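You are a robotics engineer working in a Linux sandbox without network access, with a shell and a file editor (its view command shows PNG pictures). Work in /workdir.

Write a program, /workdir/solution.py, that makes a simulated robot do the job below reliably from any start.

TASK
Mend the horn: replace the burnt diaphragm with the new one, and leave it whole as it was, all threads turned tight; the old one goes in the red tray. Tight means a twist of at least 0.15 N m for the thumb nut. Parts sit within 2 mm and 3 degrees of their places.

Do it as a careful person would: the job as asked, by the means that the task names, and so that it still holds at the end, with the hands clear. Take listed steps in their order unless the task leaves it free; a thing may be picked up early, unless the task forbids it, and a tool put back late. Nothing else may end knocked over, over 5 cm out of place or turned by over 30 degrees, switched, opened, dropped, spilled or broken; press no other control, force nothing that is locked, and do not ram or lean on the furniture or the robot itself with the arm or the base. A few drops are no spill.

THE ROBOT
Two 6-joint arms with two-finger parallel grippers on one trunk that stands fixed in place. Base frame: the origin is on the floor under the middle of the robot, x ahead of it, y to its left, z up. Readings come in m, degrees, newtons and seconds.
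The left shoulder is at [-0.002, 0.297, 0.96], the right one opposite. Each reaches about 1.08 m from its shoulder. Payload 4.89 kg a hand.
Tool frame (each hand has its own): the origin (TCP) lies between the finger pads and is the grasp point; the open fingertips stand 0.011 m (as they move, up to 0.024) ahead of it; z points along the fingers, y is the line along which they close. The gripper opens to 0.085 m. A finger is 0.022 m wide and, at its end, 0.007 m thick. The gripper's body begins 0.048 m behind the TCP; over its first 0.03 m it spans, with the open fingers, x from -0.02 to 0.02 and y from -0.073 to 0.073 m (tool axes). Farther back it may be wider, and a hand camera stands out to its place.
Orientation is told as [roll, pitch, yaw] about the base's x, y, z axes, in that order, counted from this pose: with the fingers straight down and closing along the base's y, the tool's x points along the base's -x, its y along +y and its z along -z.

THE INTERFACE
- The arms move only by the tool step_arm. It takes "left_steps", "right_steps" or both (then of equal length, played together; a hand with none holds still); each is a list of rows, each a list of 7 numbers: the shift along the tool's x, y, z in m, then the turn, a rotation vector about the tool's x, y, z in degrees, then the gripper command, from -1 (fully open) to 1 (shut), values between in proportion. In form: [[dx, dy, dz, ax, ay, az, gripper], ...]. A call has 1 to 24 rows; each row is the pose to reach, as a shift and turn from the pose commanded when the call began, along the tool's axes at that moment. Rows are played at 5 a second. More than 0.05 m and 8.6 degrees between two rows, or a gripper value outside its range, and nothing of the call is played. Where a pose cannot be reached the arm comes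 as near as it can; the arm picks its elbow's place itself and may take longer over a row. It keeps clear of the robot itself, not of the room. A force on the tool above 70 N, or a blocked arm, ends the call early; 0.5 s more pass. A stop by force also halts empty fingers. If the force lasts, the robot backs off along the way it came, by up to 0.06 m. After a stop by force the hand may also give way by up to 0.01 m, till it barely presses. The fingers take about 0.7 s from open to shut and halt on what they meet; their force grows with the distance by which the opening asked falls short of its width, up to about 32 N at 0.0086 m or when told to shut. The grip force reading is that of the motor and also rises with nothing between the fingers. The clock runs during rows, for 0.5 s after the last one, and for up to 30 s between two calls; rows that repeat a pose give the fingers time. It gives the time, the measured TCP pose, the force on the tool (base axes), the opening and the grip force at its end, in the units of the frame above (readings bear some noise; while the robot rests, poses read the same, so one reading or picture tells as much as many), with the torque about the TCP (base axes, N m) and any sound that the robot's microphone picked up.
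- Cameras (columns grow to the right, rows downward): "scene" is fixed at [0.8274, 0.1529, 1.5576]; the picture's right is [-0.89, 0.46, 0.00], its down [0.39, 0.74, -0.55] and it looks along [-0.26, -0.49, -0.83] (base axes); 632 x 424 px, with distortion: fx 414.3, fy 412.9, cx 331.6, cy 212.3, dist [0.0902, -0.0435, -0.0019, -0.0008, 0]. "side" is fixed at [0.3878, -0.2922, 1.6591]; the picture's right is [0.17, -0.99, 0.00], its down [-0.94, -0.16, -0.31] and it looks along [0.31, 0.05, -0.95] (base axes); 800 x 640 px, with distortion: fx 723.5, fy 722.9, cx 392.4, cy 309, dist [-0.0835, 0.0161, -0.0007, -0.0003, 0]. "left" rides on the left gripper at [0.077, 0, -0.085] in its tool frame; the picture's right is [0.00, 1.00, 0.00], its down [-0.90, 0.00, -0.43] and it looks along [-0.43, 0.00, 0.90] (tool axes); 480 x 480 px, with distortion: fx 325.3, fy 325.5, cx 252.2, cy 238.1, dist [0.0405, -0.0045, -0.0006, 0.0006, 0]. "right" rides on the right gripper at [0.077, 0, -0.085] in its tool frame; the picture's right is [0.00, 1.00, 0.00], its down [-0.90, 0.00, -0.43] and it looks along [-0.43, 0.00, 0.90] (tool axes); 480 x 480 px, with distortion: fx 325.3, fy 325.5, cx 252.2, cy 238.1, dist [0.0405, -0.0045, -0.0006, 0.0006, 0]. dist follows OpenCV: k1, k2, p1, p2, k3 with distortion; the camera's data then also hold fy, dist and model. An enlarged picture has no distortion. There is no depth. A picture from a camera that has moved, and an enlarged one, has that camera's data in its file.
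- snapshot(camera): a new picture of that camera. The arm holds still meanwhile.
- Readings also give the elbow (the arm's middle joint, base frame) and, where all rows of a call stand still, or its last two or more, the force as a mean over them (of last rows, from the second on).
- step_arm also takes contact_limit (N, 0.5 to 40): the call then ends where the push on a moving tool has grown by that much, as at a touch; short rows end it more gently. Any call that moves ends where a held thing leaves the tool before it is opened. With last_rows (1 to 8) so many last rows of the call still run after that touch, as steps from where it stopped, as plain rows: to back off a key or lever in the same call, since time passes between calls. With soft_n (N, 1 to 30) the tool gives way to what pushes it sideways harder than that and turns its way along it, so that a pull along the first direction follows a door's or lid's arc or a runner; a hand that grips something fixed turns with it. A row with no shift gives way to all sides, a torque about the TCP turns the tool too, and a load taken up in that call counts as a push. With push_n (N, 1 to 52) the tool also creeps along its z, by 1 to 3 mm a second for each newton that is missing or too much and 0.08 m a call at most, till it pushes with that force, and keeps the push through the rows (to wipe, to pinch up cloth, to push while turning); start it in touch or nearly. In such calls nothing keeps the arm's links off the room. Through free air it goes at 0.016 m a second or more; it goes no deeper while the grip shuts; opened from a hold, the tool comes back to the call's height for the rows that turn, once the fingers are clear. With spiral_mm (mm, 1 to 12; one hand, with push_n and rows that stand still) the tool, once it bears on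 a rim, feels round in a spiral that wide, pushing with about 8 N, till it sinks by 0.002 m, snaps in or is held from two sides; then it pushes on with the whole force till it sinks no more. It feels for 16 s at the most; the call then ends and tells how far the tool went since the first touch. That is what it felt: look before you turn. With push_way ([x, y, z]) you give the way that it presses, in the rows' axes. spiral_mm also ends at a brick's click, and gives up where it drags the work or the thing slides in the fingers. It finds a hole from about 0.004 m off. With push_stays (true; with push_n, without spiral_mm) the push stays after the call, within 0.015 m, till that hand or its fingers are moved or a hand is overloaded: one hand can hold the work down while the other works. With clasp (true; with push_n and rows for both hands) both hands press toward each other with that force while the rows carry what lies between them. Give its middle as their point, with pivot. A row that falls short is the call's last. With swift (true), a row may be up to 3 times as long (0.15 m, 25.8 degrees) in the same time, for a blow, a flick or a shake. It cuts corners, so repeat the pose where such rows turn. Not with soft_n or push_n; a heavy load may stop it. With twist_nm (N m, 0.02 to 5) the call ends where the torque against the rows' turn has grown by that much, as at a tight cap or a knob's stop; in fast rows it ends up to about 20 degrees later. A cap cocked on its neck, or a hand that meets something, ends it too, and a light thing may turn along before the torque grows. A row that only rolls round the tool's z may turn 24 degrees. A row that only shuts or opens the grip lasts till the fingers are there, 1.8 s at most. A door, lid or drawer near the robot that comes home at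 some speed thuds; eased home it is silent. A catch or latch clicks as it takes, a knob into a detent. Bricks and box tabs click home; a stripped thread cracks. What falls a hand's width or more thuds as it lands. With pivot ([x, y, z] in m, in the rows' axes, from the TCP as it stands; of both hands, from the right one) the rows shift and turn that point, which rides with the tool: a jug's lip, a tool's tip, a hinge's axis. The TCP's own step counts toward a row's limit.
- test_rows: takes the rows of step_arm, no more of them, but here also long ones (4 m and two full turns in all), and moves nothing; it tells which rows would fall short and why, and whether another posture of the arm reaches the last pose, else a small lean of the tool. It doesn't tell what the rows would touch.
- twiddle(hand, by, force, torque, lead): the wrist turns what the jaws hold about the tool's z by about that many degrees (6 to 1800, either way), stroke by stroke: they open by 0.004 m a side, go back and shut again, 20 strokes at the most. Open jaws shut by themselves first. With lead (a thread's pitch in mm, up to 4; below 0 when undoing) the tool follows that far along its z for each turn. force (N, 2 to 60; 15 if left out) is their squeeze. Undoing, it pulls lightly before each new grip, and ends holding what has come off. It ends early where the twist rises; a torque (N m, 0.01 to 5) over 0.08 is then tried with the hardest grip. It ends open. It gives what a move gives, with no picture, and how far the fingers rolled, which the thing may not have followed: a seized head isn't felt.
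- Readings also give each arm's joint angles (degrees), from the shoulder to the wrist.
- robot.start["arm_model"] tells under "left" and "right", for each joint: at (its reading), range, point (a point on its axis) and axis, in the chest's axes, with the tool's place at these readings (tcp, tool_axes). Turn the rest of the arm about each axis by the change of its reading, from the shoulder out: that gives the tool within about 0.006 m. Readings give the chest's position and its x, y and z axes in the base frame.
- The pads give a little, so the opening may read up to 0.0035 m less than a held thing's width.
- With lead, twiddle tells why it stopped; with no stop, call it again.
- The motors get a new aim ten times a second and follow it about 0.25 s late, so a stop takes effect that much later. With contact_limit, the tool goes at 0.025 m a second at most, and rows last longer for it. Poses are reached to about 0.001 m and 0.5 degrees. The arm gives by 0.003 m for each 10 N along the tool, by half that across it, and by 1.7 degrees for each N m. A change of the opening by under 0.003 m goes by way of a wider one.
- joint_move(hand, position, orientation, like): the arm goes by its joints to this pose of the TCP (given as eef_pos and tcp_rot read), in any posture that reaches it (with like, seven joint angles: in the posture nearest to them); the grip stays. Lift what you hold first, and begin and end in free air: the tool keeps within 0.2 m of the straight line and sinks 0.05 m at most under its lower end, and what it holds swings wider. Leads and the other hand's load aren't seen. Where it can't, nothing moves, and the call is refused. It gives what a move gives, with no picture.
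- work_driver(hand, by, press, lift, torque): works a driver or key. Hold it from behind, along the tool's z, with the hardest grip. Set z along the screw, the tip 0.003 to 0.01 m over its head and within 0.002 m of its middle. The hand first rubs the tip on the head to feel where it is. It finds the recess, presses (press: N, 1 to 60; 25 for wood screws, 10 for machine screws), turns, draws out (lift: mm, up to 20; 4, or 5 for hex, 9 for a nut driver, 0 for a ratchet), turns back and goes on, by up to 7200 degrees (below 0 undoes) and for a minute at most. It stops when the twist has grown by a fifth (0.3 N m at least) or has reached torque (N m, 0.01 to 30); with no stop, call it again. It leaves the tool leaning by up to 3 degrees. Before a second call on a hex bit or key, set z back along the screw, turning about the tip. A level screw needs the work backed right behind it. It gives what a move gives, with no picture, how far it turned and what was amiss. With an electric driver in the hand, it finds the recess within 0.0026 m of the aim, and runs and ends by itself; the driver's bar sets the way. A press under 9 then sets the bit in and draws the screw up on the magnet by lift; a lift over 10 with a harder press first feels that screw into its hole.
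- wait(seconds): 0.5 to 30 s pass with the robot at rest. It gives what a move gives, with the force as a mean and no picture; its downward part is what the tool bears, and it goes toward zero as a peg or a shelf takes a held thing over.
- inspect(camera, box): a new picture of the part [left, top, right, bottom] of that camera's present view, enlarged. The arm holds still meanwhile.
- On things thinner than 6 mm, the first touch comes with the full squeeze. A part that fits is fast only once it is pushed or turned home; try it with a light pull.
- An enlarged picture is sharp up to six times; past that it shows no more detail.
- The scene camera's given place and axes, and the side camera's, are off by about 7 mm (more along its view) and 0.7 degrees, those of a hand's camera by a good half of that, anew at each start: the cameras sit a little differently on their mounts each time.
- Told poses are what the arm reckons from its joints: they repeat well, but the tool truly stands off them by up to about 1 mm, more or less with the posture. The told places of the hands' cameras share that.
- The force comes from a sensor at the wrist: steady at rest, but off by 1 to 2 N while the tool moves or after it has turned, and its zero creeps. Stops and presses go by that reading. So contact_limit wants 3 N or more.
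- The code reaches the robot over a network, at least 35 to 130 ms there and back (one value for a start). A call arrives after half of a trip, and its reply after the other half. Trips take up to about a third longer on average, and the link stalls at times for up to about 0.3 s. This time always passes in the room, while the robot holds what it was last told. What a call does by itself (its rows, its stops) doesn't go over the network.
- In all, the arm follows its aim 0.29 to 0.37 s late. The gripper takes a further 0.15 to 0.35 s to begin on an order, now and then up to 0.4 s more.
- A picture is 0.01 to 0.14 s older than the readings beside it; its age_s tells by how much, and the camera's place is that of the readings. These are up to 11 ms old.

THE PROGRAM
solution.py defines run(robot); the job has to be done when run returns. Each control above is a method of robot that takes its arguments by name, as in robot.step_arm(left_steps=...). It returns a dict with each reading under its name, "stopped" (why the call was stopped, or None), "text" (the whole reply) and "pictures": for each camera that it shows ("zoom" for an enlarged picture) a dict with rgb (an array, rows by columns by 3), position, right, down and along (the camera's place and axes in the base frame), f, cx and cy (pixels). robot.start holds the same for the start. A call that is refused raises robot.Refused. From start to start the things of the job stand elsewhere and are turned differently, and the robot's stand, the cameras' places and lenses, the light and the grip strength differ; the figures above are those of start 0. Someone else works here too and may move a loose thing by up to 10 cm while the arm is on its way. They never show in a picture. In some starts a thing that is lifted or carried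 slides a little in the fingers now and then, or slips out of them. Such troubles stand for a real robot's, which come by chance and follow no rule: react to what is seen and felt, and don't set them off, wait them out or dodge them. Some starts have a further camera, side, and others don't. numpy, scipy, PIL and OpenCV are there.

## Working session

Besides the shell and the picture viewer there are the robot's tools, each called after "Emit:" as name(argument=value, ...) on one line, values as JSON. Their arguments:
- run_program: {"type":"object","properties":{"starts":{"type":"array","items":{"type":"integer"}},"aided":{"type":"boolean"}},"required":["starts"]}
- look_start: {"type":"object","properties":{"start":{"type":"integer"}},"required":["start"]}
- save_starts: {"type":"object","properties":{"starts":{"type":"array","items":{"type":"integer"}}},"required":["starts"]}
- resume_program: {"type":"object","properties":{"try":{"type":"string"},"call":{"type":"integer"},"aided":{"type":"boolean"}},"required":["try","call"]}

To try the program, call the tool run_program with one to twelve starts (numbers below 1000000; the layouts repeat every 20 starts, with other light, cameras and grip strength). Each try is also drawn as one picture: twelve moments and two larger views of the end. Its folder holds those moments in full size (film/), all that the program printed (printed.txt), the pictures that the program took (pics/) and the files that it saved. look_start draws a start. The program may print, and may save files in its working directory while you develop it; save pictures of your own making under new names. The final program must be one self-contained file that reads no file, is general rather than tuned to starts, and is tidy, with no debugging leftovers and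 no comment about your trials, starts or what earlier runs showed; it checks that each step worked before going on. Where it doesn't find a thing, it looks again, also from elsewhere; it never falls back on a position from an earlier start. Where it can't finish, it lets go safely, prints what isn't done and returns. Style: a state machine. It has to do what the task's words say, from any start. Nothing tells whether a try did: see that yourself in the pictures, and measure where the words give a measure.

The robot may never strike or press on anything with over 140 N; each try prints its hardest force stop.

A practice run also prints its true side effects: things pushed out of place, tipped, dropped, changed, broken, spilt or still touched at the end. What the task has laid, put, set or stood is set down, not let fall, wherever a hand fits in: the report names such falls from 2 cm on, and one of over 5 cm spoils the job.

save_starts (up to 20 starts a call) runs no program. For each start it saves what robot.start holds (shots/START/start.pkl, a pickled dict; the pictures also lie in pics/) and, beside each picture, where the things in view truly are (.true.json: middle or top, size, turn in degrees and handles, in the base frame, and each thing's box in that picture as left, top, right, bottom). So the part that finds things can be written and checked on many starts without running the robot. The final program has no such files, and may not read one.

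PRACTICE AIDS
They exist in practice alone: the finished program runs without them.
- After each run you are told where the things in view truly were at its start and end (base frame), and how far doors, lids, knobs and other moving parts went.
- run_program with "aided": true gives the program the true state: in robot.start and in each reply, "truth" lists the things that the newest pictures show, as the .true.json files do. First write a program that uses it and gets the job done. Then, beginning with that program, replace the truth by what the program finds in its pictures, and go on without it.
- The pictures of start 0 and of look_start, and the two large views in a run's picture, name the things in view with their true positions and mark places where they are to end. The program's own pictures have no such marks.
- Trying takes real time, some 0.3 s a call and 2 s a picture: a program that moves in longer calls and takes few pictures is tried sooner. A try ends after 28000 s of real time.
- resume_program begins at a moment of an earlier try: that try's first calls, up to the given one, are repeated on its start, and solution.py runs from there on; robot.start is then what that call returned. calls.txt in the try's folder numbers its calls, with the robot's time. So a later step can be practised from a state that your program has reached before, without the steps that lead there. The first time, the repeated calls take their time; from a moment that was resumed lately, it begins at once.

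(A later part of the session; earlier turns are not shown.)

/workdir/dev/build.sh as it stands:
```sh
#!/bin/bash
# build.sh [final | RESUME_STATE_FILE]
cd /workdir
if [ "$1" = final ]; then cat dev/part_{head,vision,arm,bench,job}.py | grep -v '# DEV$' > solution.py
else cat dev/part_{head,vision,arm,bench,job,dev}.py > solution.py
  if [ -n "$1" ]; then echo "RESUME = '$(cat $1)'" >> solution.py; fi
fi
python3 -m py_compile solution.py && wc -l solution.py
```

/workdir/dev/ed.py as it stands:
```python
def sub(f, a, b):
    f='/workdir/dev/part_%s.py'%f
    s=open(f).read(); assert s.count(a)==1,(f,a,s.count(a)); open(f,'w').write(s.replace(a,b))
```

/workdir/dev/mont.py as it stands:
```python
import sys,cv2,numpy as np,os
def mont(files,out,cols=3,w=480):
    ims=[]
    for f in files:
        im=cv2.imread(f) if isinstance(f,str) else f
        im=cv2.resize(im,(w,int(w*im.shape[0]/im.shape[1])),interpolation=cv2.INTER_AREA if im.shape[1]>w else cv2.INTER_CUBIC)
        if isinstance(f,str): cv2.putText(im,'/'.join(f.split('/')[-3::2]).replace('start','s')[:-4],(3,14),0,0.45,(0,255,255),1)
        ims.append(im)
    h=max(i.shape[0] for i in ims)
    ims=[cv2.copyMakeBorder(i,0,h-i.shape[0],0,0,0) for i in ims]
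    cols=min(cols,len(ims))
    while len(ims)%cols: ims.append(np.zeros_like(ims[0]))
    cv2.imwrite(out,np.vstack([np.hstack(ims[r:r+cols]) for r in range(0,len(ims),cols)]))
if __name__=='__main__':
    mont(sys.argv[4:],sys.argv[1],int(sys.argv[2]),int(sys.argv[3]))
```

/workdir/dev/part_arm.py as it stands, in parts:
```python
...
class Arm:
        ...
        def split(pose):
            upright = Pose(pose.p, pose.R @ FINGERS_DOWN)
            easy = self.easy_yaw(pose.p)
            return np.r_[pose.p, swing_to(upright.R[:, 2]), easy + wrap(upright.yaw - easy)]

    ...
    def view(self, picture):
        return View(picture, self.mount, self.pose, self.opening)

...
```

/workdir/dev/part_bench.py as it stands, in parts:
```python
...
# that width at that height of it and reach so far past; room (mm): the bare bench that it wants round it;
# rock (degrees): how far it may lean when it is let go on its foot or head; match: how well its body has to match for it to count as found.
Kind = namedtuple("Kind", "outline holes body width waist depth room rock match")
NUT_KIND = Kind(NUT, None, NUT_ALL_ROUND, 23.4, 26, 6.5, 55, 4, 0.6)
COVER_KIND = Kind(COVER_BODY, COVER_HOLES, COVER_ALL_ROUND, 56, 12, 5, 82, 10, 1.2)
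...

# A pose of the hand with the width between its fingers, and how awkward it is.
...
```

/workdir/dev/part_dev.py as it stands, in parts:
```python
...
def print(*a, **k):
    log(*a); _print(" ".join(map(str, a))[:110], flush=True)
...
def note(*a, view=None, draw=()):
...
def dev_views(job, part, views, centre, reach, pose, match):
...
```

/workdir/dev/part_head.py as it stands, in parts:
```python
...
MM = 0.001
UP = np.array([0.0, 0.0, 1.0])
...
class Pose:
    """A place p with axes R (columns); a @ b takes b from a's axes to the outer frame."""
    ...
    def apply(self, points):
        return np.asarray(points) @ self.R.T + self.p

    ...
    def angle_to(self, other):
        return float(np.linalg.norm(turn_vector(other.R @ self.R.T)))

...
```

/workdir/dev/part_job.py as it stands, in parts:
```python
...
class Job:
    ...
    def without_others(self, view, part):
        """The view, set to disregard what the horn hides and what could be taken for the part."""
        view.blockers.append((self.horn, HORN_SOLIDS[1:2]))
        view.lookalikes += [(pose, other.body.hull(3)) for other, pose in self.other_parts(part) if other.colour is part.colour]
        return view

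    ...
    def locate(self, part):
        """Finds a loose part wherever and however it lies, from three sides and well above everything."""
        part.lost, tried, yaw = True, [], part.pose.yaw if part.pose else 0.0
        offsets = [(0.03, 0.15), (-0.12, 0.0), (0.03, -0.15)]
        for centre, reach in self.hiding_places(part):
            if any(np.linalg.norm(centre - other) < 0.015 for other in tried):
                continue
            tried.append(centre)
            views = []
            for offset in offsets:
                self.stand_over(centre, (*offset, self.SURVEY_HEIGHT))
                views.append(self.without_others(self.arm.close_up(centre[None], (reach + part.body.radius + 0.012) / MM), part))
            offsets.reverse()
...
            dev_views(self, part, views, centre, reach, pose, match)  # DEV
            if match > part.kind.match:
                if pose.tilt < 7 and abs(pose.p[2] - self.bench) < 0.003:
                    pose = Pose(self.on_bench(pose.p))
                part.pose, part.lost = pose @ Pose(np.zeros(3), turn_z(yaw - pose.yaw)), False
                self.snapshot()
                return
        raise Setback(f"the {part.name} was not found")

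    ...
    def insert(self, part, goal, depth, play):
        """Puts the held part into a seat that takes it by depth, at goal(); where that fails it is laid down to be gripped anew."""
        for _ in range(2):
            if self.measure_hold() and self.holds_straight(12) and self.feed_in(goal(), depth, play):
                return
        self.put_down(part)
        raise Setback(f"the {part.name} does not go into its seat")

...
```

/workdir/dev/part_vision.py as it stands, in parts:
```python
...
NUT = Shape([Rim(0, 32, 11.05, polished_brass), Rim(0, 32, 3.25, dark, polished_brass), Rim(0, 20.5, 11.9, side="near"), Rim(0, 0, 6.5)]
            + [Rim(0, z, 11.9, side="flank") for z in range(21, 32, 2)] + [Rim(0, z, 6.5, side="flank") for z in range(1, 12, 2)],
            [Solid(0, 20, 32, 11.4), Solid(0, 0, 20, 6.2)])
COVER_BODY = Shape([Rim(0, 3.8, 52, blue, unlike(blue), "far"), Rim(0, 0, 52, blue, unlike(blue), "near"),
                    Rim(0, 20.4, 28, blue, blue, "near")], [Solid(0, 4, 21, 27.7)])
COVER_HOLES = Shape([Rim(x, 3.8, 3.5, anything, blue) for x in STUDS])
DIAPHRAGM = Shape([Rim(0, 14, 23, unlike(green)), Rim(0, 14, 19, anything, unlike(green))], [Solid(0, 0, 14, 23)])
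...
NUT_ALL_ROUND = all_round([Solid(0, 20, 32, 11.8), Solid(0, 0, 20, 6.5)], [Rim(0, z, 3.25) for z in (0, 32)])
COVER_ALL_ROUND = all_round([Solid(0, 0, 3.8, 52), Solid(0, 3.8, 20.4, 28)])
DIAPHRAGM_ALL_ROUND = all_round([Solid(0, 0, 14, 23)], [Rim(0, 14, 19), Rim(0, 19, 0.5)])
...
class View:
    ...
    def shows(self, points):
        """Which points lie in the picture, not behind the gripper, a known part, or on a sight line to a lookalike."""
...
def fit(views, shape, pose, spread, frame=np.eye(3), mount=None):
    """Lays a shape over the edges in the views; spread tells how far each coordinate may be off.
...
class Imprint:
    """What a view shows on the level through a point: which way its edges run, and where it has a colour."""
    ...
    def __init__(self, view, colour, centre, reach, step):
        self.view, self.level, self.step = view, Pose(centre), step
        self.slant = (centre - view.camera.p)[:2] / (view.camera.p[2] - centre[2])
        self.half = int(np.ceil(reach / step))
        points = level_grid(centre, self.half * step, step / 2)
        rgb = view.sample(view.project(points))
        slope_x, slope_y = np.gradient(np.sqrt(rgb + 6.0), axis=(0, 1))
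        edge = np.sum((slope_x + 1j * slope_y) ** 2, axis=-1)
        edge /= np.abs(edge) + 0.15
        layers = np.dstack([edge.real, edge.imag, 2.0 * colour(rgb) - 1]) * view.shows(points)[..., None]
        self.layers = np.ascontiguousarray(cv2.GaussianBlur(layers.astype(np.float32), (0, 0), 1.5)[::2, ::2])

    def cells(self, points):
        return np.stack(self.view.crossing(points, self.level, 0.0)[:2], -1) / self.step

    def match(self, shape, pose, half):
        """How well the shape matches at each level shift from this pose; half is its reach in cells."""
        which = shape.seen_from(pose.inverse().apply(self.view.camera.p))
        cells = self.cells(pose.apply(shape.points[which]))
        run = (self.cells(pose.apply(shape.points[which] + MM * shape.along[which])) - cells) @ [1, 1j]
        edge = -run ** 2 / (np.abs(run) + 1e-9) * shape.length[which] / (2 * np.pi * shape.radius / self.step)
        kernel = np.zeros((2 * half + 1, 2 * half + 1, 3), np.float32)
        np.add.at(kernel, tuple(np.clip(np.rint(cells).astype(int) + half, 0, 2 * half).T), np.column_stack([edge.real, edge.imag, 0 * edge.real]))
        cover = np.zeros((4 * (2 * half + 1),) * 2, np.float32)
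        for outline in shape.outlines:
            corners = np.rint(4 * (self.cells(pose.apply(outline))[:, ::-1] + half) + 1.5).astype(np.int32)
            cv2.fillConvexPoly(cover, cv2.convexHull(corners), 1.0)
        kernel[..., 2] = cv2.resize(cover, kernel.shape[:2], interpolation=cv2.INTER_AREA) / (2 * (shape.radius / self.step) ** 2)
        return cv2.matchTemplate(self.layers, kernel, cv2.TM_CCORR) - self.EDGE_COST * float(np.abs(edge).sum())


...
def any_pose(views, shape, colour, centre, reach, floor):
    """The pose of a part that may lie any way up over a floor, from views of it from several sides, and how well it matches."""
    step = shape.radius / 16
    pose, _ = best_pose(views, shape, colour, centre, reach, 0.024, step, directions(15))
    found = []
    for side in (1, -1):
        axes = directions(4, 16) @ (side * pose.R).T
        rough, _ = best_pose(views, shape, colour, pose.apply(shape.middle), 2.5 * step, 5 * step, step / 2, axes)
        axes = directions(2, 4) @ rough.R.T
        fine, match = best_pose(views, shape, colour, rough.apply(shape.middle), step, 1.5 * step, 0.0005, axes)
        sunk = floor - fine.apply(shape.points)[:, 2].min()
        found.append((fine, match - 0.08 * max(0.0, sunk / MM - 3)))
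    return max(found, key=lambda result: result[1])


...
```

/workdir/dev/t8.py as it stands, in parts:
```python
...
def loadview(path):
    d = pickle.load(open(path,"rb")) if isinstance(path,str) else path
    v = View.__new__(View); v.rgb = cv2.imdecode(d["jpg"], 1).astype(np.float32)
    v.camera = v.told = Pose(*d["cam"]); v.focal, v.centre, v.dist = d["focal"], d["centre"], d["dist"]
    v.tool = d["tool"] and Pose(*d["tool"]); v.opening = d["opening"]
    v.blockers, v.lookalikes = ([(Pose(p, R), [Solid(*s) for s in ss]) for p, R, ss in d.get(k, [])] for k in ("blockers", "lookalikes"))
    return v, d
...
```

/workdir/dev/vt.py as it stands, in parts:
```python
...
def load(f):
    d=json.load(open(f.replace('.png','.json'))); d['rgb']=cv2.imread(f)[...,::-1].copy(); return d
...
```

View /workdir/runs/020_start22/film.png

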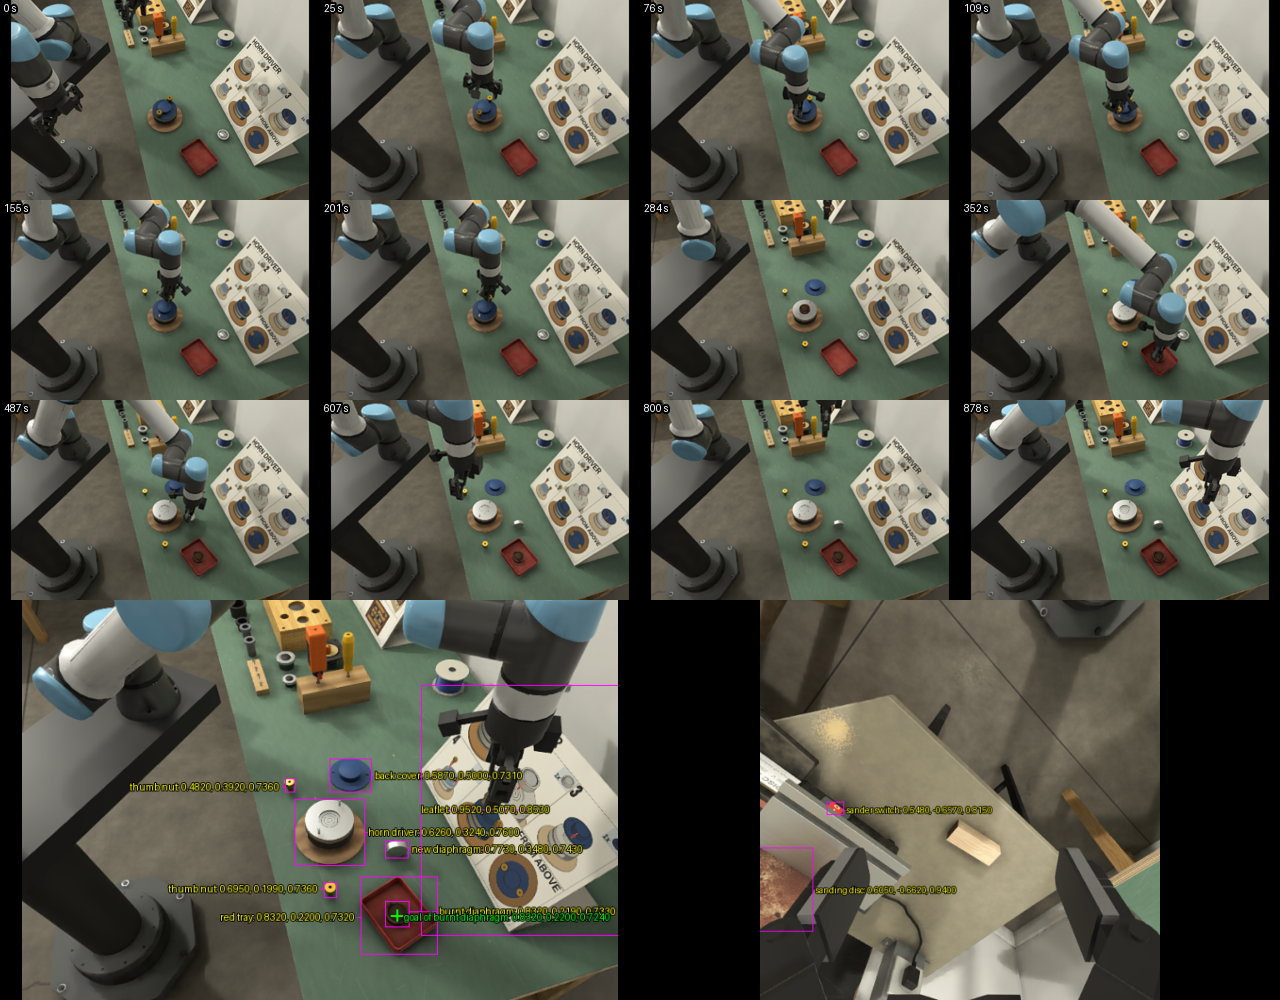

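```bash
cd /workdir && python3 dev/mont.py pics/m.png 1 1200 runs/020_start22/loc_002.jpg runs/020_start22/loc_009.jpg runs/020_start22/loc_010.jpg
```

```text
(no output)
```

View /workdir/pics/m.png

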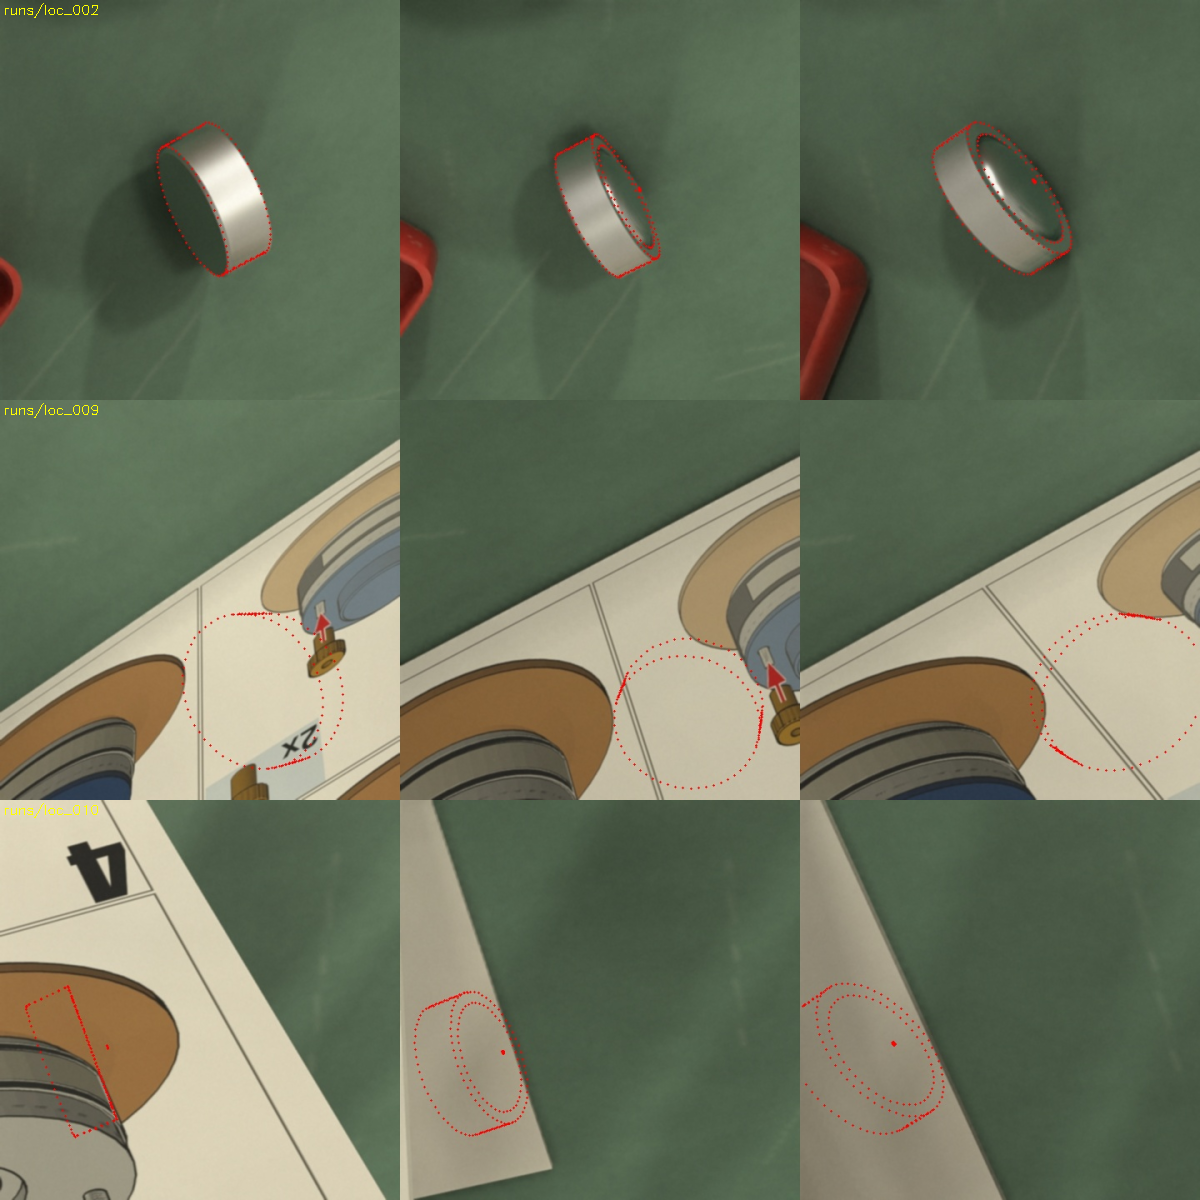

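```bash
cd /workdir && cat > dev/t12.py <<'E'
# acceptance measures for any_pose results (poses cached)
import sys,os; sys.path.insert(0,'dev')
from t8 import *
from multiprocessing import Pool
cv2.setNumThreads(1)
K={"thumb":(NUT_ALL_ROUND,polished_brass),"back":(COVER_ALL_ROUND,blue),"burnt":(DIAPHRAGM_ALL_ROUND,burnt),"new":(DIAPHRAGM_ALL_ROUND,steel)}
def one(f):
    d=pickle.load(open(f,"rb")); views=[loadview(v)[0] for v in d["views"]]; shape,col=K[d["part"].split()[0]]
    c=f.replace('loc_','cache_')
    if int(f[5:8])>=20: pose,m=Pose(*d["pose"]),d["match"]
    elif os.path.exists(c): p,R,m=pickle.load(open(c,'rb')); pose=Pose(p,R)
    else:
        pose,m=any_pose(views,shape,col,d["centre"],d["reach"],d.get("bench",0.72)); pickle.dump((pose.p,pose.R,m),open(c,'wb'))
    tr=min(d.get("truth") or [([9,9,9],0,0)],key=lambda t:np.linalg.norm(np.array(t[0])-pose.apply(shape.middle)))
    ok=np.linalg.norm(np.array(tr[0])-pose.apply(shape.middle))<0.006 or f[5:8]=='018'
    es,cs=[],[]
    step=0.0005; half=int(1.2*shape.radius/step)+1; mid=pose.apply(shape.middle)
    for v in views:
        im=Imprint(v,col,mid,(half+1)*step,step)
        L=im.layers.copy(); Imprint.EDGE_COST=0
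        im.layers=L*np.float32([1,1,0]); e=im.match(shape,pose,half).max()
        im.layers=L*np.float32([0,0,1]); cc=im.match(shape,pose,half).max()
        im.layers=L*0+np.float32([0,0,1]); cn=im.match(shape,pose,half).max()
        im.layers=L*0; Imprint.EDGE_COST=1; en=-im.match(shape,pose,half).max(); Imprint.EDGE_COST=0.15
        es.append(e/en); cs.append(cc/cn)
    p2,share=fit(views,shape,pose,[1,1,1,2,2,0],pose.R)
    return (d["part"].split()[0],not ok,"%s %s t%3d m%5.2f edge %.2f %s col %5.2f fit %.2f moved %.1f %.1f"%(f[5:-4].replace("start","").replace("/loc",""),"T" if ok else "-",pose.tilt,m,np.mean(es),np.round(es,2),np.mean(cs),share,np.linalg.norm(p2.p-pose.p)/MM,p2.angle_to(pose)))
with Pool(2) as p:
    for r in sorted(p.map(one,sorted(glob.glob(sys.argv[1])))): print(r[0][:4],r[2])
E
time python3 dev/t12.py "runs/0[12][890]*/loc_*.pkl"
```

```text
back 019_20_010 T t  0 m 1.82 edge 0.42 [0.46 0.48 0.33] col  0.96 fit 0.45 moved 0.9 0.4
back 019_20_012 T t  0 m 1.87 edge 0.42 [0.35 0.5  0.4 ] col  0.98 fit 0.44 moved 0.4 0.3
back 019_21_023 T t  6 m 2.12 edge 0.49 [0.47 0.54 0.45] col  0.99 fit 0.64 moved 0.2 0.6
back 019_21_025 T t  6 m 2.11 edge 0.47 [0.4  0.53 0.47] col  0.99 fit 0.67 moved 0.4 0.9
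back 019_22_008 T t  0 m 2.06 edge 0.47 [0.46 0.48 0.47] col  0.98 fit 0.56 moved 0.7 1.0
back 019_23_008 T t  0 m 2.23 edge 0.50 [0.5  0.52 0.48] col  0.99 fit 0.84 moved 0.5 0.2
back 019_23_018 T t  0 m 2.10 edge 0.48 [0.51 0.53 0.4 ] col  0.99 fit 0.83 moved 1.6 1.1
back 019_24_014 T t  0 m 2.23 edge 0.50 [0.52 0.5  0.49] col  0.99 fit 0.87 moved 0.5 0.1
back 019_25_019 T t  0 m 2.13 edge 0.45 [0.45 0.49 0.42] col  0.99 fit 0.87 moved 0.7 0.7
back 019_34_010 T t  0 m 2.02 edge 0.45 [0.46 0.46 0.44] col  0.96 fit 0.63 moved 0.6 0.2
back 019_21_022 - t152 m 0.49 edge 0.05 [0.06 0.05 0.04] col  0.51 fit 0.21 moved 0.4 1.0
burn 019_20_014 T t  0 m 1.72 edge 0.45 [0.34 0.59 0.42] col  0.86 fit 0.45 moved 0.9 0.3
burn 019_20_016 T t  0 m 1.79 edge 0.45 [0.6  0.5  0.25] col  0.86 fit 0.45 moved 1.0 0.3
burn 019_22_010 T t  0 m 1.38 edge 0.58 [0.57 0.61 0.57] col  0.35 fit 0.56 moved 0.3 0.6
burn 019_27_020 T t173 m 1.99 edge 0.54 [0.55 0.54 0.52] col  0.94 fit 0.67 moved 0.4 0.1
burn 019_27_021 T t  0 m 2.34 edge 0.59 [0.61 0.59 0.56] col  0.92 fit 0.66 moved 0.5 0.5
burn 019_27_023 T t  1 m 2.42 edge 0.60 [0.61 0.62 0.58] col  0.96 fit 0.74 moved 0.6 1.0
burn 019_29_014 T t180 m 1.44 edge 0.59 [0.57 0.61 0.58] col  0.44 fit 0.76 moved 0.5 0.1
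burn 019_27_025 - t 88 m-1.42 edge 0.13 [0.09 0.27 0.03] col  0.41 fit 0.26 moved 1.1 1.6
burn 019_27_026 - t100 m-2.23 edge 0.07 [0.   0.11 0.1 ] col  0.37 fit 0.17 moved 0.9 1.1
burn 019_27_027 - t  1 m 0.30 edge 0.69 [0.69 0.69 0.7 ] col -0.64 fit 0.65 moved 0.5 1.4
burn 019_27_028 - t 86 m 0.24 edge 0.07 [0.14 0.03 0.05] col  0.42 fit 0.25 moved 0.2 0.9
burn 019_27_029 - t109 m 0.10 edge 0.21 [0.08 0.25 0.29] col -0.08 fit 0.36 moved 0.4 0.6
burn 019_27_030 - t107 m-1.37 edge 0.06 [0.12 0.02 0.04] col  0.24 fit 0.29 moved 0.2 0.4
burn 019_27_031 - t 89 m-1.33 edge 0.14 [0.09 0.3  0.03] col  0.43 fit 0.27 moved 0.7 0.8
burn 019_27_032 - t124 m 0.85 edge 0.26 [0.07 0.12 0.59] col  0.75 fit 0.37 moved 0.6 0.5
burn 019_27_033 - t124 m 0.87 edge 0.27 [0.61 0.12 0.08] col  0.77 fit 0.28 moved 0.2 0.6
burn 019_29_013 - t 80 m-0.11 edge 0.05 [0.01 0.12 0.  ] col  0.06 fit 0.22 moved 0.3 0.4
burn 019_29_015 - t 99 m-2.49 edge 0.03 [0.04 0.05 0.  ] col  0.18 fit 0.19 moved 0.9 0.4
burn 019_29_016 - t 90 m-0.01 edge 0.10 [0.   0.29 0.01] col  0.06 fit 0.38 moved 0.7 0.4
burn 019_29_017 - t 89 m 0.13 edge 0.17 [0.13 0.31 0.07] col  0.13 fit 0.38 moved 1.4 0.8
burn 019_29_018 - t 90 m 0.05 edge 0.11 [0.14 0.16 0.03] col  0.13 fit 0.09 moved 0.5 0.6
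burn 019_29_019 - t178 m 0.88 edge 0.05 [0.03 0.   0.11] col  0.81 fit 0.26 moved 0.7 1.5
new 018_18_016 T t  0 m 2.26 edge 0.65 [0.65 0.66 0.65] col  0.83 fit 0.64 moved 0.4 0.5
new 018_8_016 T t  0 m 2.32 edge 0.72 [0.74 0.72 0.69] col  0.83 fit 0.50 moved 0.3 0.9
new 019_22_016 T t  0 m 2.12 edge 0.65 [0.68 0.67 0.59] col  0.81 fit 0.52 moved 0.2 0.3
new 019_22_022 T t176 m 1.80 edge 0.61 [0.56 0.64 0.63] col  0.78 fit 0.54 moved 0.8 0.9
new 019_22_025 T t177 m 2.33 edge 0.65 [0.65 0.59 0.7 ] col  1.00 fit 0.50 moved 1.0 0.9
new 019_22_026 T t177 m 2.32 edge 0.65 [0.64 0.61 0.71] col  1.00 fit 0.45 moved 0.8 0.9
new 019_22_027 T t177 m 2.34 edge 0.65 [0.64 0.61 0.71] col  1.00 fit 0.48 moved 1.2 0.7
new 020_22_001 T t177 m 2.29 edge 0.64 [0.65 0.58 0.69] col  1.00 fit 0.47 moved 0.4 0.4
new 020_22_002 T t 90 m 0.46 edge 0.40 [0.39 0.42 0.41] col  0.10 fit 0.53 moved 1.2 0.5
new 019_22_021 - t160 m-0.22 edge 0.00 [0. 0. 0.] col  0.00 fit 0.13 moved 0.9 1.3
new 020_22_003 - t160 m-0.22 edge 0.00 [0. 0. 0.] col  0.00 fit 0.09 moved 0.9 0.7
new 020_22_004 - t104 m-0.09 edge 0.11 [0.07 0.05 0.22] col -0.05 fit 0.11 moved 1.0 0.5
new 020_22_005 - t 90 m-0.05 edge 0.13 [0.21 0.04 0.14] col -0.02 fit 0.15 moved 0.9 0.3
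new 020_22_006 - t177 m-0.03 edge 0.10 [0.07 0.09 0.13] col  0.02 fit 0.21 moved 0.7 0.8
new 020_22_007 - t 79 m-0.51 edge 0.19 [0.02 0.23 0.34] col  0.79 fit 0.35 moved 0.4 2.1
new 020_22_008 - t 90 m 0.02 edge 0.18 [0.33 0.13 0.06] col -0.03 fit 0.30 moved 0.8 0.2
new 020_22_009 - t168 m 1.41 edge 0.08 [0.06 0.09 0.09] col  0.96 fit 0.15 moved 0.3 1.6
new 020_22_010 - t 79 m 0.73 edge 0.10 [0.18 0.08 0.03] col  0.70 fit 0.12 moved 1.4 2.2
new 020_22_011 - t168 m 1.42 edge 0.08 [0.06 0.09 0.08] col  0.96 fit 0.17 moved 0.2 0.7
new 020_22_012 - t 79 m 0.72 edge 0.10 [0.19 0.08 0.03] col  0.69 fit 0.11 moved 1.4 2.3
new 020_22_013 - t168 m 1.41 edge 0.08 [0.06 0.09 0.09] col  0.96 fit 0.14 moved 0.4 0.5
new 020_22_014 - t 79 m 0.72 edge 0.09 [0.18 0.08 0.03] col  0.68 fit 0.12 moved 1.5 3.1
new 020_22_015 - t150 m 1.41 edge 0.11 [0.08 0.17 0.07] col  0.98 fit 0.18 moved 0.5 2.4
new 020_22_016 - t 78 m 0.76 edge 0.10 [0.19 0.07 0.03] col  0.73 fit 0.10 moved 0.4 1.4
new 020_22_017 - t148 m 1.41 edge 0.10 [0.07 0.16 0.08] col  0.97 fit 0.18 moved 0.4 1.4
new 020_22_018 - t 79 m 0.75 edge 0.10 [0.2  0.07 0.03] col  0.70 fit 0.07 moved 0.8 0.9
new 020_22_019 - t148 m 1.43 edge 0.13 [0.1  0.19 0.09] col  0.97 fit 0.22 moved 0.4 1.5
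new 020_22_020 - t 80 m 0.75 edge 0.09 [0.18 0.07 0.03] col  0.73 fit 0.09 moved 0.4 1.0
new 020_22_021 - t148 m 1.44 edge 0.13 [0.12 0.17 0.1 ] col  0.97 fit 0.21 moved 0.6 0.9
new 020_22_022 - t 80 m 0.77 edge 0.10 [0.2  0.07 0.03] col  0.75 fit 0.10 moved 0.5 1.1
new 020_22_023 - t169 m 1.41 edge 0.07 [0.05 0.09 0.08] col  0.96 fit 0.17 moved 0.5 0.8
thum 018_4_024 T t  0 m 1.06 edge 0.51 [0.55 0.5  0.49] col  0.66 fit 0.53 moved 0.9 1.1
thum 019_20_003 T t 80 m 0.96 edge 0.43 [0.43 0.41 0.44] col  0.87 fit 0.55 moved 0.6 3.2
thum 019_20_004 T t 80 m 1.04 edge 0.44 [0.46 0.42 0.43] col  0.88 fit 0.53 moved 1.0 2.6
thum 019_20_030 T t 89 m 0.90 edge 0.33 [0.21 0.52 0.27] col  0.84 fit 0.50 moved 0.4 1.1
thum 019_21_003 T t  0 m 0.90 edge 0.57 [0.55 0.56 0.59] col  0.52 fit 0.40 moved 0.8 1.1
thum 019_21_036 T t  4 m-0.15 edge 0.06 [0.   0.02 0.15] col -0.00 fit 0.09 moved 0.6 1.0
thum 019_21_037 T t 73 m 0.97 edge 0.45 [0.34 0.53 0.49] col  0.89 fit 0.61 moved 0.5 0.6
thum 019_21_038 T t 73 m 0.94 edge 0.45 [0.47 0.51 0.37] col  0.89 fit 0.53 moved 0.7 0.9
thum 019_21_039 T t 71 m 0.96 edge 0.43 [0.48 0.51 0.29] col  0.87 fit 0.51 moved 0.5 0.9
thum 019_21_040 T t 79 m 0.99 edge 0.44 [0.41 0.47 0.46] col  0.87 fit 0.50 moved 0.6 2.4
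thum 019_21_041 T t 90 m 0.97 edge 0.40 [0.31 0.43 0.45] col  0.87 fit 0.48 moved 0.7 1.4
thum 019_21_043 T t  0 m 0.98 edge 0.51 [0.52 0.5  0.5 ] col  0.80 fit 0.54 moved 0.5 0.5
thum 019_22_006 T t  0 m 1.08 edge 0.50 [0.55 0.48 0.46] col  0.89 fit 0.46 moved 0.6 0.5
thum 019_23_003 T t  0 m 1.18 edge 0.56 [0.58 0.57 0.55] col  0.86 fit 0.70 moved 0.2 0.4
thum 019_23_025 T t 92 m 1.15 edge 0.48 [0.49 0.49 0.46] col  0.90 fit 0.66 moved 0.5 2.2
thum 019_23_028 T t  0 m 1.17 edge 0.57 [0.57 0.57 0.57] col  0.84 fit 0.68 moved 0.5 0.2
thum 019_24_003 T t  0 m 1.02 edge 0.51 [0.55 0.52 0.48] col  0.58 fit 0.58 moved 0.6 0.2
thum 019_24_005 T t  0 m 1.02 edge 0.51 [0.55 0.51 0.49] col  0.58 fit 0.57 moved 0.0 0.3
thum 019_24_028 T t  3 m 0.99 edge 0.49 [0.52 0.49 0.45] col  0.59 fit 0.57 moved 1.9 3.2
thum 019_24_030 T t  0 m 1.01 edge 0.51 [0.54 0.51 0.47] col  0.57 fit 0.61 moved 0.6 1.0
thum 019_25_006 T t  1 m 1.16 edge 0.55 [0.57 0.55 0.53] col  0.83 fit 0.68 moved 0.8 1.6
thum 019_27_006 T t  0 m 0.96 edge 0.55 [0.47 0.53 0.67] col  0.52 fit 0.56 moved 0.5 1.2
thum 019_27_008 T t  0 m 1.01 edge 0.56 [0.49 0.52 0.68] col  0.54 fit 0.65 moved 0.5 0.8
thum 019_27_010 T t  0 m 0.98 edge 0.56 [0.47 0.52 0.68] col  0.53 fit 0.62 moved 0.4 0.9
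thum 019_27_012 T t  0 m 0.98 edge 0.55 [0.46 0.51 0.67] col  0.53 fit 0.59 moved 0.3 0.9
thum 019_29_003 T t  1 m 1.06 edge 0.58 [0.6  0.58 0.55] col  0.55 fit 0.58 moved 0.7 1.5
thum 019_29_005 T t 75 m 1.12 edge 0.50 [0.52 0.53 0.47] col  0.89 fit 0.64 moved 0.4 0.8
thum 019_34_034 T t  1 m 1.12 edge 0.54 [0.57 0.54 0.52] col  0.80 fit 0.58 moved 0.8 1.5
thum 019_23_024 - t 91 m-0.54 edge 0.11 [-0.    0.31  0.03] col -0.62 fit 0.30 moved 0.5 1.1
real	3m49.974s
user	7m18.319s
sys	0m7.186s
```

```bash
cd /workdir && python3 - <<'E'
import sys; sys.path.insert(0,'/workdir/dev')
from ed import sub
sub('vision','''        layers = np.dstack([edge.real, edge.imag, 2.0 * colour(rgb) - 1]) * view.shows(points)[..., None]
        self.layers =''','''        shown = view.shows(points)
        layers = np.dstack([edge.real, edge.imag, 2.0 * colour(rgb) - 1]) * shown[..., None]
        self.hidden = ~shown[::2, ::2]
        self.layers =''')
sub('vision','''    def match(self, shape, pose, half):
        """How well the shape matches at each level shift from this pose; half is its reach in cells."""
''','''    def stencil(self, shape, pose, half):
        """The layers that the shape would give in this pose, out to half cells from the middle."""
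''')
sub('vision','''        return cv2.matchTemplate(self.layers, kernel, cv2.TM_CCORR) - self.EDGE_COST * float(np.abs(edge).sum())
''','''        return kernel

    def match(self, shape, pose, half):
        """How well the shape matches at each level shift from this pose."""
        stencil = self.stencil(shape, pose, half)
        return cv2.matchTemplate(self.layers, stencil, cv2.TM_CCORR) - self.EDGE_COST * np.linalg.norm(stencil[..., :2], axis=-1).sum()

    def support(self, shape, pose):
        """The share of the shape's rims that lie on edges, and how far its body has the colour (-1 to 1)."""
        stencil = self.stencil(shape, pose, self.half)
        rims, agreement = np.linalg.norm(stencil[..., :2], axis=-1), np.sum(stencil * self.layers, axis=(0, 1))
        edges = (agreement[0] + agreement[1] + self.EDGE_COST * rims[self.hidden].sum()) / rims.sum()
        return max(edges, 0.0), agreement[2] / stencil[..., 2].sum()
''')
sub('vision','''    """The pose of a part that may lie any way up over a floor, from views of it from several sides, and how well it matches."""''',
'''    """The likeliest pose of a part that may lie any way up over a floor, from views of it from several sides."""''')
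sub('vision','''    return max(found, key=lambda result: result[1])
''','''    return max(found, key=lambda result: result[1])[0]


def borne_out(views, shape, colour, pose):
    """Whether all the views show a part of this shape and colour in this pose."""
    middle = pose.apply(shape.middle)
    edges, tones = np.transpose([Imprint(view, colour, middle, 1.3 * shape.radius, 0.0005).support(shape, pose) for view in views])
    note("   support", np.round(edges, 2), np.prod(edges) ** (1 / len(views)), tones.mean())  # DEV
    return np.prod(edges) ** (1 / len(views)) > 0.25 and tones.mean() > -0.2
''')
sub('bench','''; match: how well its body has to match for it to count as found.
Kind = namedtuple("Kind", "outline holes body width waist depth room rock match")
NUT_KIND = Kind(NUT, None, NUT_ALL_ROUND, 23.4, 26, 6.5, 55, 4, 0.6)
COVER_KIND = Kind(COVER_BODY, COVER_HOLES, COVER_ALL_ROUND, 56, 12, 5, 82, 10, 1.2)
DIAPHRAGM_KIND = Kind(DIAPHRAGM, None, DIAPHRAGM_ALL_ROUND, 46, 10, 3.2, 70, 40, 1.1)
''','''.
Kind = namedtuple("Kind", "outline holes body width waist depth room rock")
NUT_KIND = Kind(NUT, None, NUT_ALL_ROUND, 23.4, 26, 6.5, 55, 4)
COVER_KIND = Kind(COVER_BODY, COVER_HOLES, COVER_ALL_ROUND, 56, 12, 5, 82, 10)
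DIAPHRAGM_KIND = Kind(DIAPHRAGM, None, DIAPHRAGM_ALL_ROUND, 46, 10, 3.2, 70, 40)
''')
sub('job','''            pose, match = any_pose(views, part.body, part.colour, centre, reach, self.bench)
            dev_views(self, part, views, centre, reach, pose, match)  # DEV
            if match > part.kind.match:
''','''            pose = any_pose(views, part.body, part.colour, centre, reach, self.bench)
            dev_views(self, part, views, centre, reach, pose, 0.0)  # DEV
            if borne_out(views, part.body, part.colour, pose):
''')
sub('job','''if other.colour is part.colour]''','''if other.kind is part.kind]''')
s=open('dev/t12.py').read()
a=s.index("    es,cs=[],[]"); b=s.index("with Pool")
s=s[:a]+'''    out=[]; import t8; t8.note=lambda *a,**k: out.append(a)
    r=borne_out(views,shape,col,pose)
    return (d["part"].split()[0],not ok,"%s %s %s t%3d %s g%.2f c%.2f"%(f[5:-4].replace("start","").replace("/loc",""),"T" if ok else "-",r,pose.tilt,*out[0][1:]))
'''+s[b:]
s=s.replace('pose,m=any_pose(views,shape,col,d["centre"],d["reach"],d.get("bench",0.72));','m=0; pose=any_pose(views,shape,col,d["centre"],d["reach"],d.get("bench",0.72));')
open('dev/t12.py','w').write(s)
E
time python3 dev/t12.py "runs/0[12][890]*/loc_*.pkl" > /tmp/o.txt; grep " T " /tmp/o.txt | sort -t g -k2 | head -8; echo;  grep " - " /tmp/o.txt | sort -t g -k2 -r| head -8; grep -c "T True" /tmp/o.txt;  grep -c "\- False" /tmp/o.txt; grep -E "T False|- True" /tmp/o.txt
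```

```text
thum 019_21_036 T False t  4 [0.15 0.15 0.26] g0.18 c-0.01
thum 019_20_030 T True t 89 [0.18 0.52 0.22] g0.27 c0.80
burn 019_20_014 T True t  0 [0.23 0.57 0.25] g0.32 c0.84
thum 019_21_041 T True t 90 [0.2  0.42 0.4 ] g0.32 c0.86
back 019_20_012 T True t  0 [0.24 0.5  0.28] g0.32 c0.97
burn 019_20_016 T True t  0 [0.47 0.37 0.2 ] g0.33 c0.84
thum 019_20_003 T True t 80 [0.26 0.38 0.43] g0.35 c0.83
thum 019_21_038 T True t 73 [0.27 0.51 0.32] g0.35 c0.86

burn 019_27_027 - False t  1 [0.67 0.69 0.7 ] g0.69 c-0.64
burn 019_29_017 - False t 89 [0.24 0.36 0.15] g0.23 c0.12
burn 019_27_029 - False t109 [0.15 0.27 0.33] g0.23 c-0.09
new 020_22_008 - False t 90 [0.37 0.25 0.13] g0.23 c-0.04
new 020_22_005 - False t 90 [0.26 0.16 0.26] g0.22 c-0.03
burn 019_29_018 - False t 90 [0.23 0.25 0.16] g0.21 c0.12
new 020_22_006 - False t177 [0.17 0.21 0.24] g0.21 c0.02
new 020_22_004 - False t104 [0.2  0.17 0.26] g0.20 c-0.07
53
39
thum 019_21_036 T False t  4 [0.15 0.15 0.26] g0.18 c-0.01
real	0m16.394s
user	0m28.785s
sys	0m2.340s
```

```bash
cd /workdir && python3 - <<'E'
import sys; sys.path.insert(0,'/workdir/dev')
from ed import sub
sub('vision','''        """The share of the shape's rims that lie on edges, and how far its body has the colour (-1 to 1)."""
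        stencil = self.stencil(shape, pose, self.half)
        rims, agreement = np.linalg.norm(stencil[..., :2], axis=-1), np.sum(stencil * self.layers, axis=(0, 1))
        edges = (agreement[0] + agreement[1] + self.EDGE_COST * rims[self.hidden].sum()) / rims.sum()
        return max(edges, 0.0), agreement[2] / stencil[..., 2].sum()
''','''        """The share of the shape's rims that lie on edges, and how far its body has the colour (-1 to 1), at best within two cells."""
        stencil = self.stencil(shape, pose, self.half - 2)
        parts = [stencil * np.float32(mask) for mask in ([1, 1, 0], [0, 0, 1])]
        return [cv2.matchTemplate(self.layers, part, cv2.TM_CCORR).max() / np.linalg.norm(part, axis=-1).sum() for part in parts]
''')
sub('vision','''        shown = view.shows(points)
        layers = np.dstack([edge.real, edge.imag, 2.0 * colour(rgb) - 1]) * shown[..., None]
        self.hidden = ~shown[::2, ::2]
''','''        layers = np.dstack([edge.real, edge.imag, 2.0 * colour(rgb) - 1]) * view.shows(points)[..., None]
''')
sub('vision','''    """Whether all the views show a part''','''    """Whether two of the views at least show a part''')
sub('vision','''    note("   support", np.round(edges, 2), np.prod(edges) ** (1 / len(views)), tones.mean())  # DEV
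    return np.prod(edges) ** (1 / len(views)) > 0.25 and tones.mean() > -0.2
''','''    note("   support", np.round(edges, 2), np.sort(edges)[-2], tones.mean())  # DEV
    return np.sort(edges)[-2] > 0.32 and tones.mean() > -0.2
''')
E
python3 dev/t12.py "runs/0[12][890]*/loc_*.pkl" > /tmp/o.txt; grep " T " /tmp/o.txt | sort -t g -k2 | head -8; echo;  grep " - " /tmp/o.txt | sort -t g -k2 -r| head -8; grep -c "T True" /tmp/o.txt;  grep -c "\- False" /tmp/o.txt; grep -E "T False|- True" /tmp/o.txt;  python3 dev/mont.py pics/m.png 1 1200 runs/019_start20/loc_030.jpg runs/019_start21/loc_036.jpg runs/019_start20/loc_014.jpg
```

```text
thum 019_21_036 T False t  4 [0.   0.02 0.15] g0.02 c-0.00
thum 019_20_030 T False t 89 [0.26 0.52 0.3 ] g0.30 c0.87
new 020_22_002 T True t 90 [0.4  0.42 0.41] g0.41 c0.11
thum 019_21_041 T True t 90 [0.46 0.44 0.45] g0.45 c0.88
back 019_25_019 T True t  0 [0.45 0.49 0.42] g0.45 c0.99
thum 019_21_040 T True t 79 [0.41 0.47 0.46] g0.46 c0.87
thum 019_20_003 T True t 80 [0.46 0.42 0.46] g0.46 c0.89
thum 019_20_004 T True t 80 [0.46 0.43 0.46] g0.46 c0.90

burn 019_27_027 - False t  1 [0.69 0.69 0.7 ] g0.69 c-0.64
burn 019_27_029 - False t109 [0.08 0.25 0.3 ] g0.25 c-0.06
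new 020_22_007 - False t 79 [0.03 0.23 0.34] g0.23 c0.82
burn 019_29_018 - False t 90 [0.15 0.17 0.03] g0.15 c0.13
new 020_22_005 - False t 90 [0.21 0.04 0.14] g0.14 c-0.01
burn 019_27_033 - False t124 [0.61 0.13 0.09] g0.13 c0.77
burn 019_29_017 - False t 89 [0.13 0.32 0.07] g0.13 c0.14
new 020_22_008 - False t 90 [0.35 0.13 0.07] g0.13 c-0.02
52
39
thum 019_20_030 T False t 89 [0.26 0.52 0.3 ] g0.30 c0.87
thum 019_21_036 T False t  4 [0.   0.02 0.15] g0.02 c-0.00
```

View /workdir/pics/m.png

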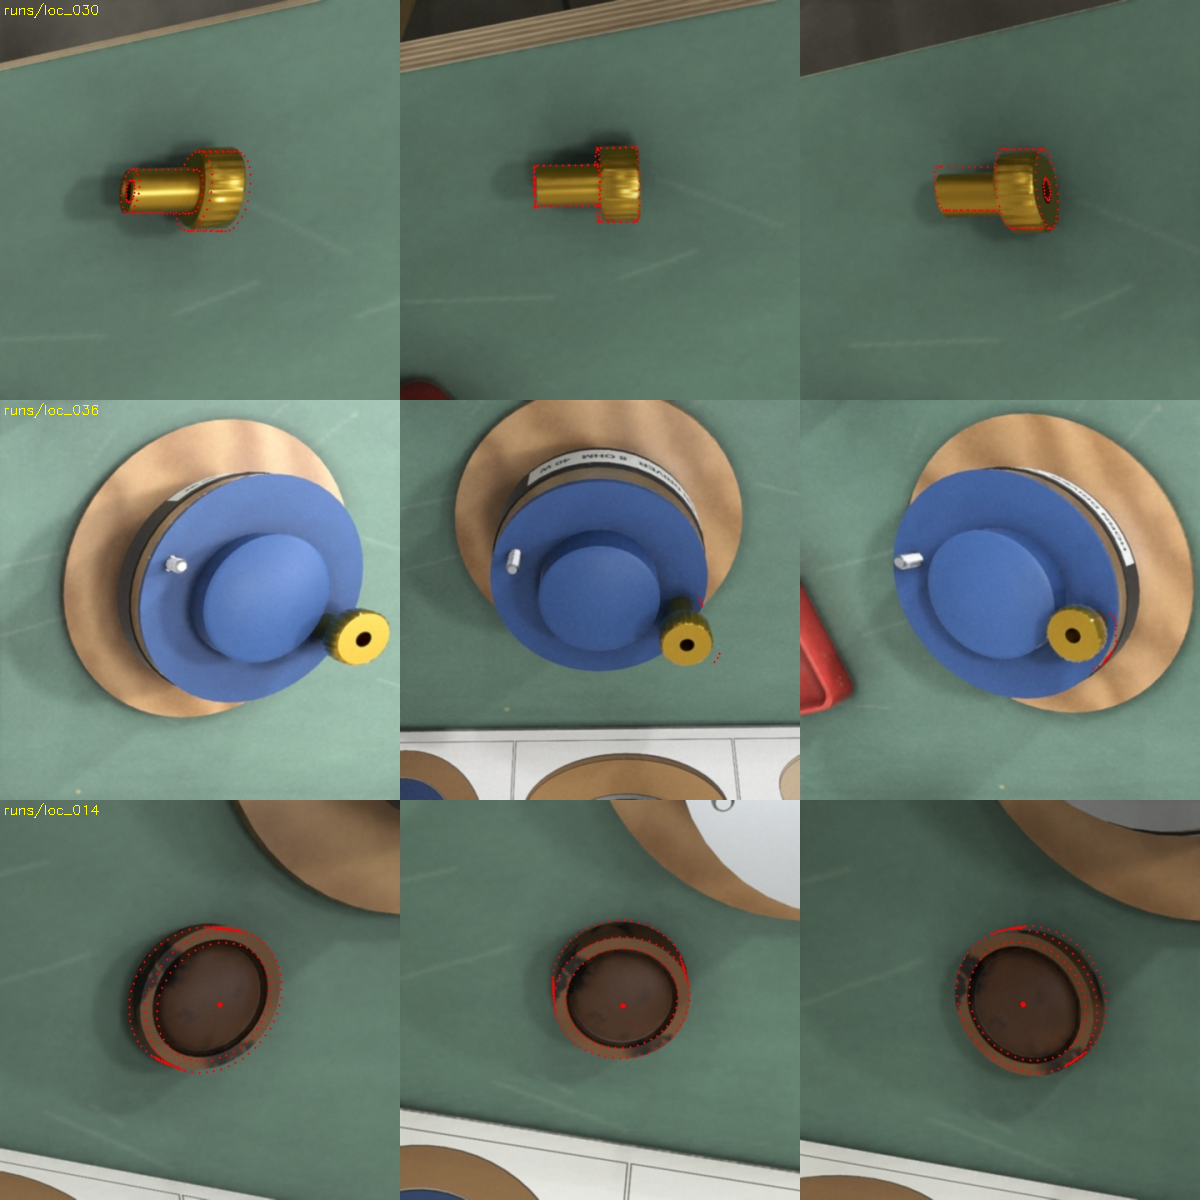

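```bash
cd /workdir && python3 - <<'E'
import sys; sys.path.insert(0,'/workdir/dev')
from ed import sub
sub('vision','''at best within two cells."""
        stencil = self.stencil(shape, pose, self.half - 2)''','''at best within five cells."""
        stencil = self.stencil(shape, pose, self.half - 5)''')
sub('vision','''Imprint(view, colour, middle, 1.3 * shape.radius, 0.0005)''','''Imprint(view, colour, middle, 1.4 * shape.radius, 0.0005)''')
E
python3 dev/t12.py "runs/0[12][890]*/loc_*.pkl" > /tmp/o.txt; grep " T " /tmp/o.txt | sort -t g -k2 | head -5; echo;  grep " - " /tmp/o.txt | sort -t g -k2 -r| head -6; grep -E "T False|- True" /tmp/o.txt; grep -n "^== 11" runs/020_start22/log.txt | head -3; ls runs/020_start22/state*|head -3; grep -n "" runs/020_start22/calls.txt | sed -n 268,285p
```

```text
thum 019_21_036 T False t  4 [0.   0.02 0.15] g0.02 c-0.00
new 020_22_002 T True t 90 [0.4  0.42 0.41] g0.41 c0.11
thum 019_21_041 T True t 90 [0.5  0.44 0.45] g0.45 c0.88
back 019_25_019 T True t  0 [0.45 0.49 0.42] g0.45 c0.99
thum 019_21_040 T True t 79 [0.41 0.47 0.46] g0.46 c0.87

burn 019_27_027 - False t  1 [0.69 0.69 0.7 ] g0.69 c-0.64
burn 019_27_029 - False t109 [0.09 0.27 0.3 ] g0.27 c-0.00
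new 020_22_007 - False t 79 [0.03 0.23 0.34] g0.23 c0.84
burn 019_27_032 - False t124 [0.11 0.15 0.59] g0.15 c0.76
burn 019_29_018 - False t 90 [0.15 0.17 0.04] g0.15 c0.14
burn 019_27_033 - False t124 [0.61 0.14 0.11] g0.14 c0.77
thum 019_21_036 T False t  4 [0.   0.02 0.15] g0.02 c-0.00
1:== 11 seat the new diaphragm t=500.4 calls=249
17:== 11 seat the new diaphragm t=651.9 calls=328
22:== 11 seat the new diaphragm t=682.1 calls=345
runs/020_start22/state_0249.txt
runs/020_start22/state_0328.txt
runs/020_start22/state_0345.txt
268:268 540.9 s step_arm
269:269 542.5 s step_arm
270:270 544.9 s step_arm
271:271 546.1 s step_arm
272:272 548.5 s step_arm
273:273 550.2 s step_arm
274:274 552.0 s step_arm
275:275 553.6 s step_arm
276:276 557.4 s step_arm
277:277 557.4 s snapshot
278:278 560.4 s step_arm
279:279 560.5 s inspect
280:280 562.9 s step_arm
281:281 562.9 s inspect
282:282 565.4 s step_arm
283:283 565.5 s inspect
284:284 571.5 s step_arm
285:285 571.6 s inspect
```

```bash
cd /workdir && python3 - <<'E'
import sys; sys.path.insert(0,'/workdir/dev')
from ed import sub
sub('vision','np.sort(edges)[-2] > 0.32','np.sort(edges)[-2] > 0.33')
sub('job','''            if count == 0 and from_horn < 0.2:
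''','''            if count == 0 and part.pose:
                yield place + 0.02 * UP, 0.05
            if count == 0 and from_horn < 0.2:
''')
E
dev/build.sh runs/019_start22/state_0249.txt
```

```text
1889 solution.py
```

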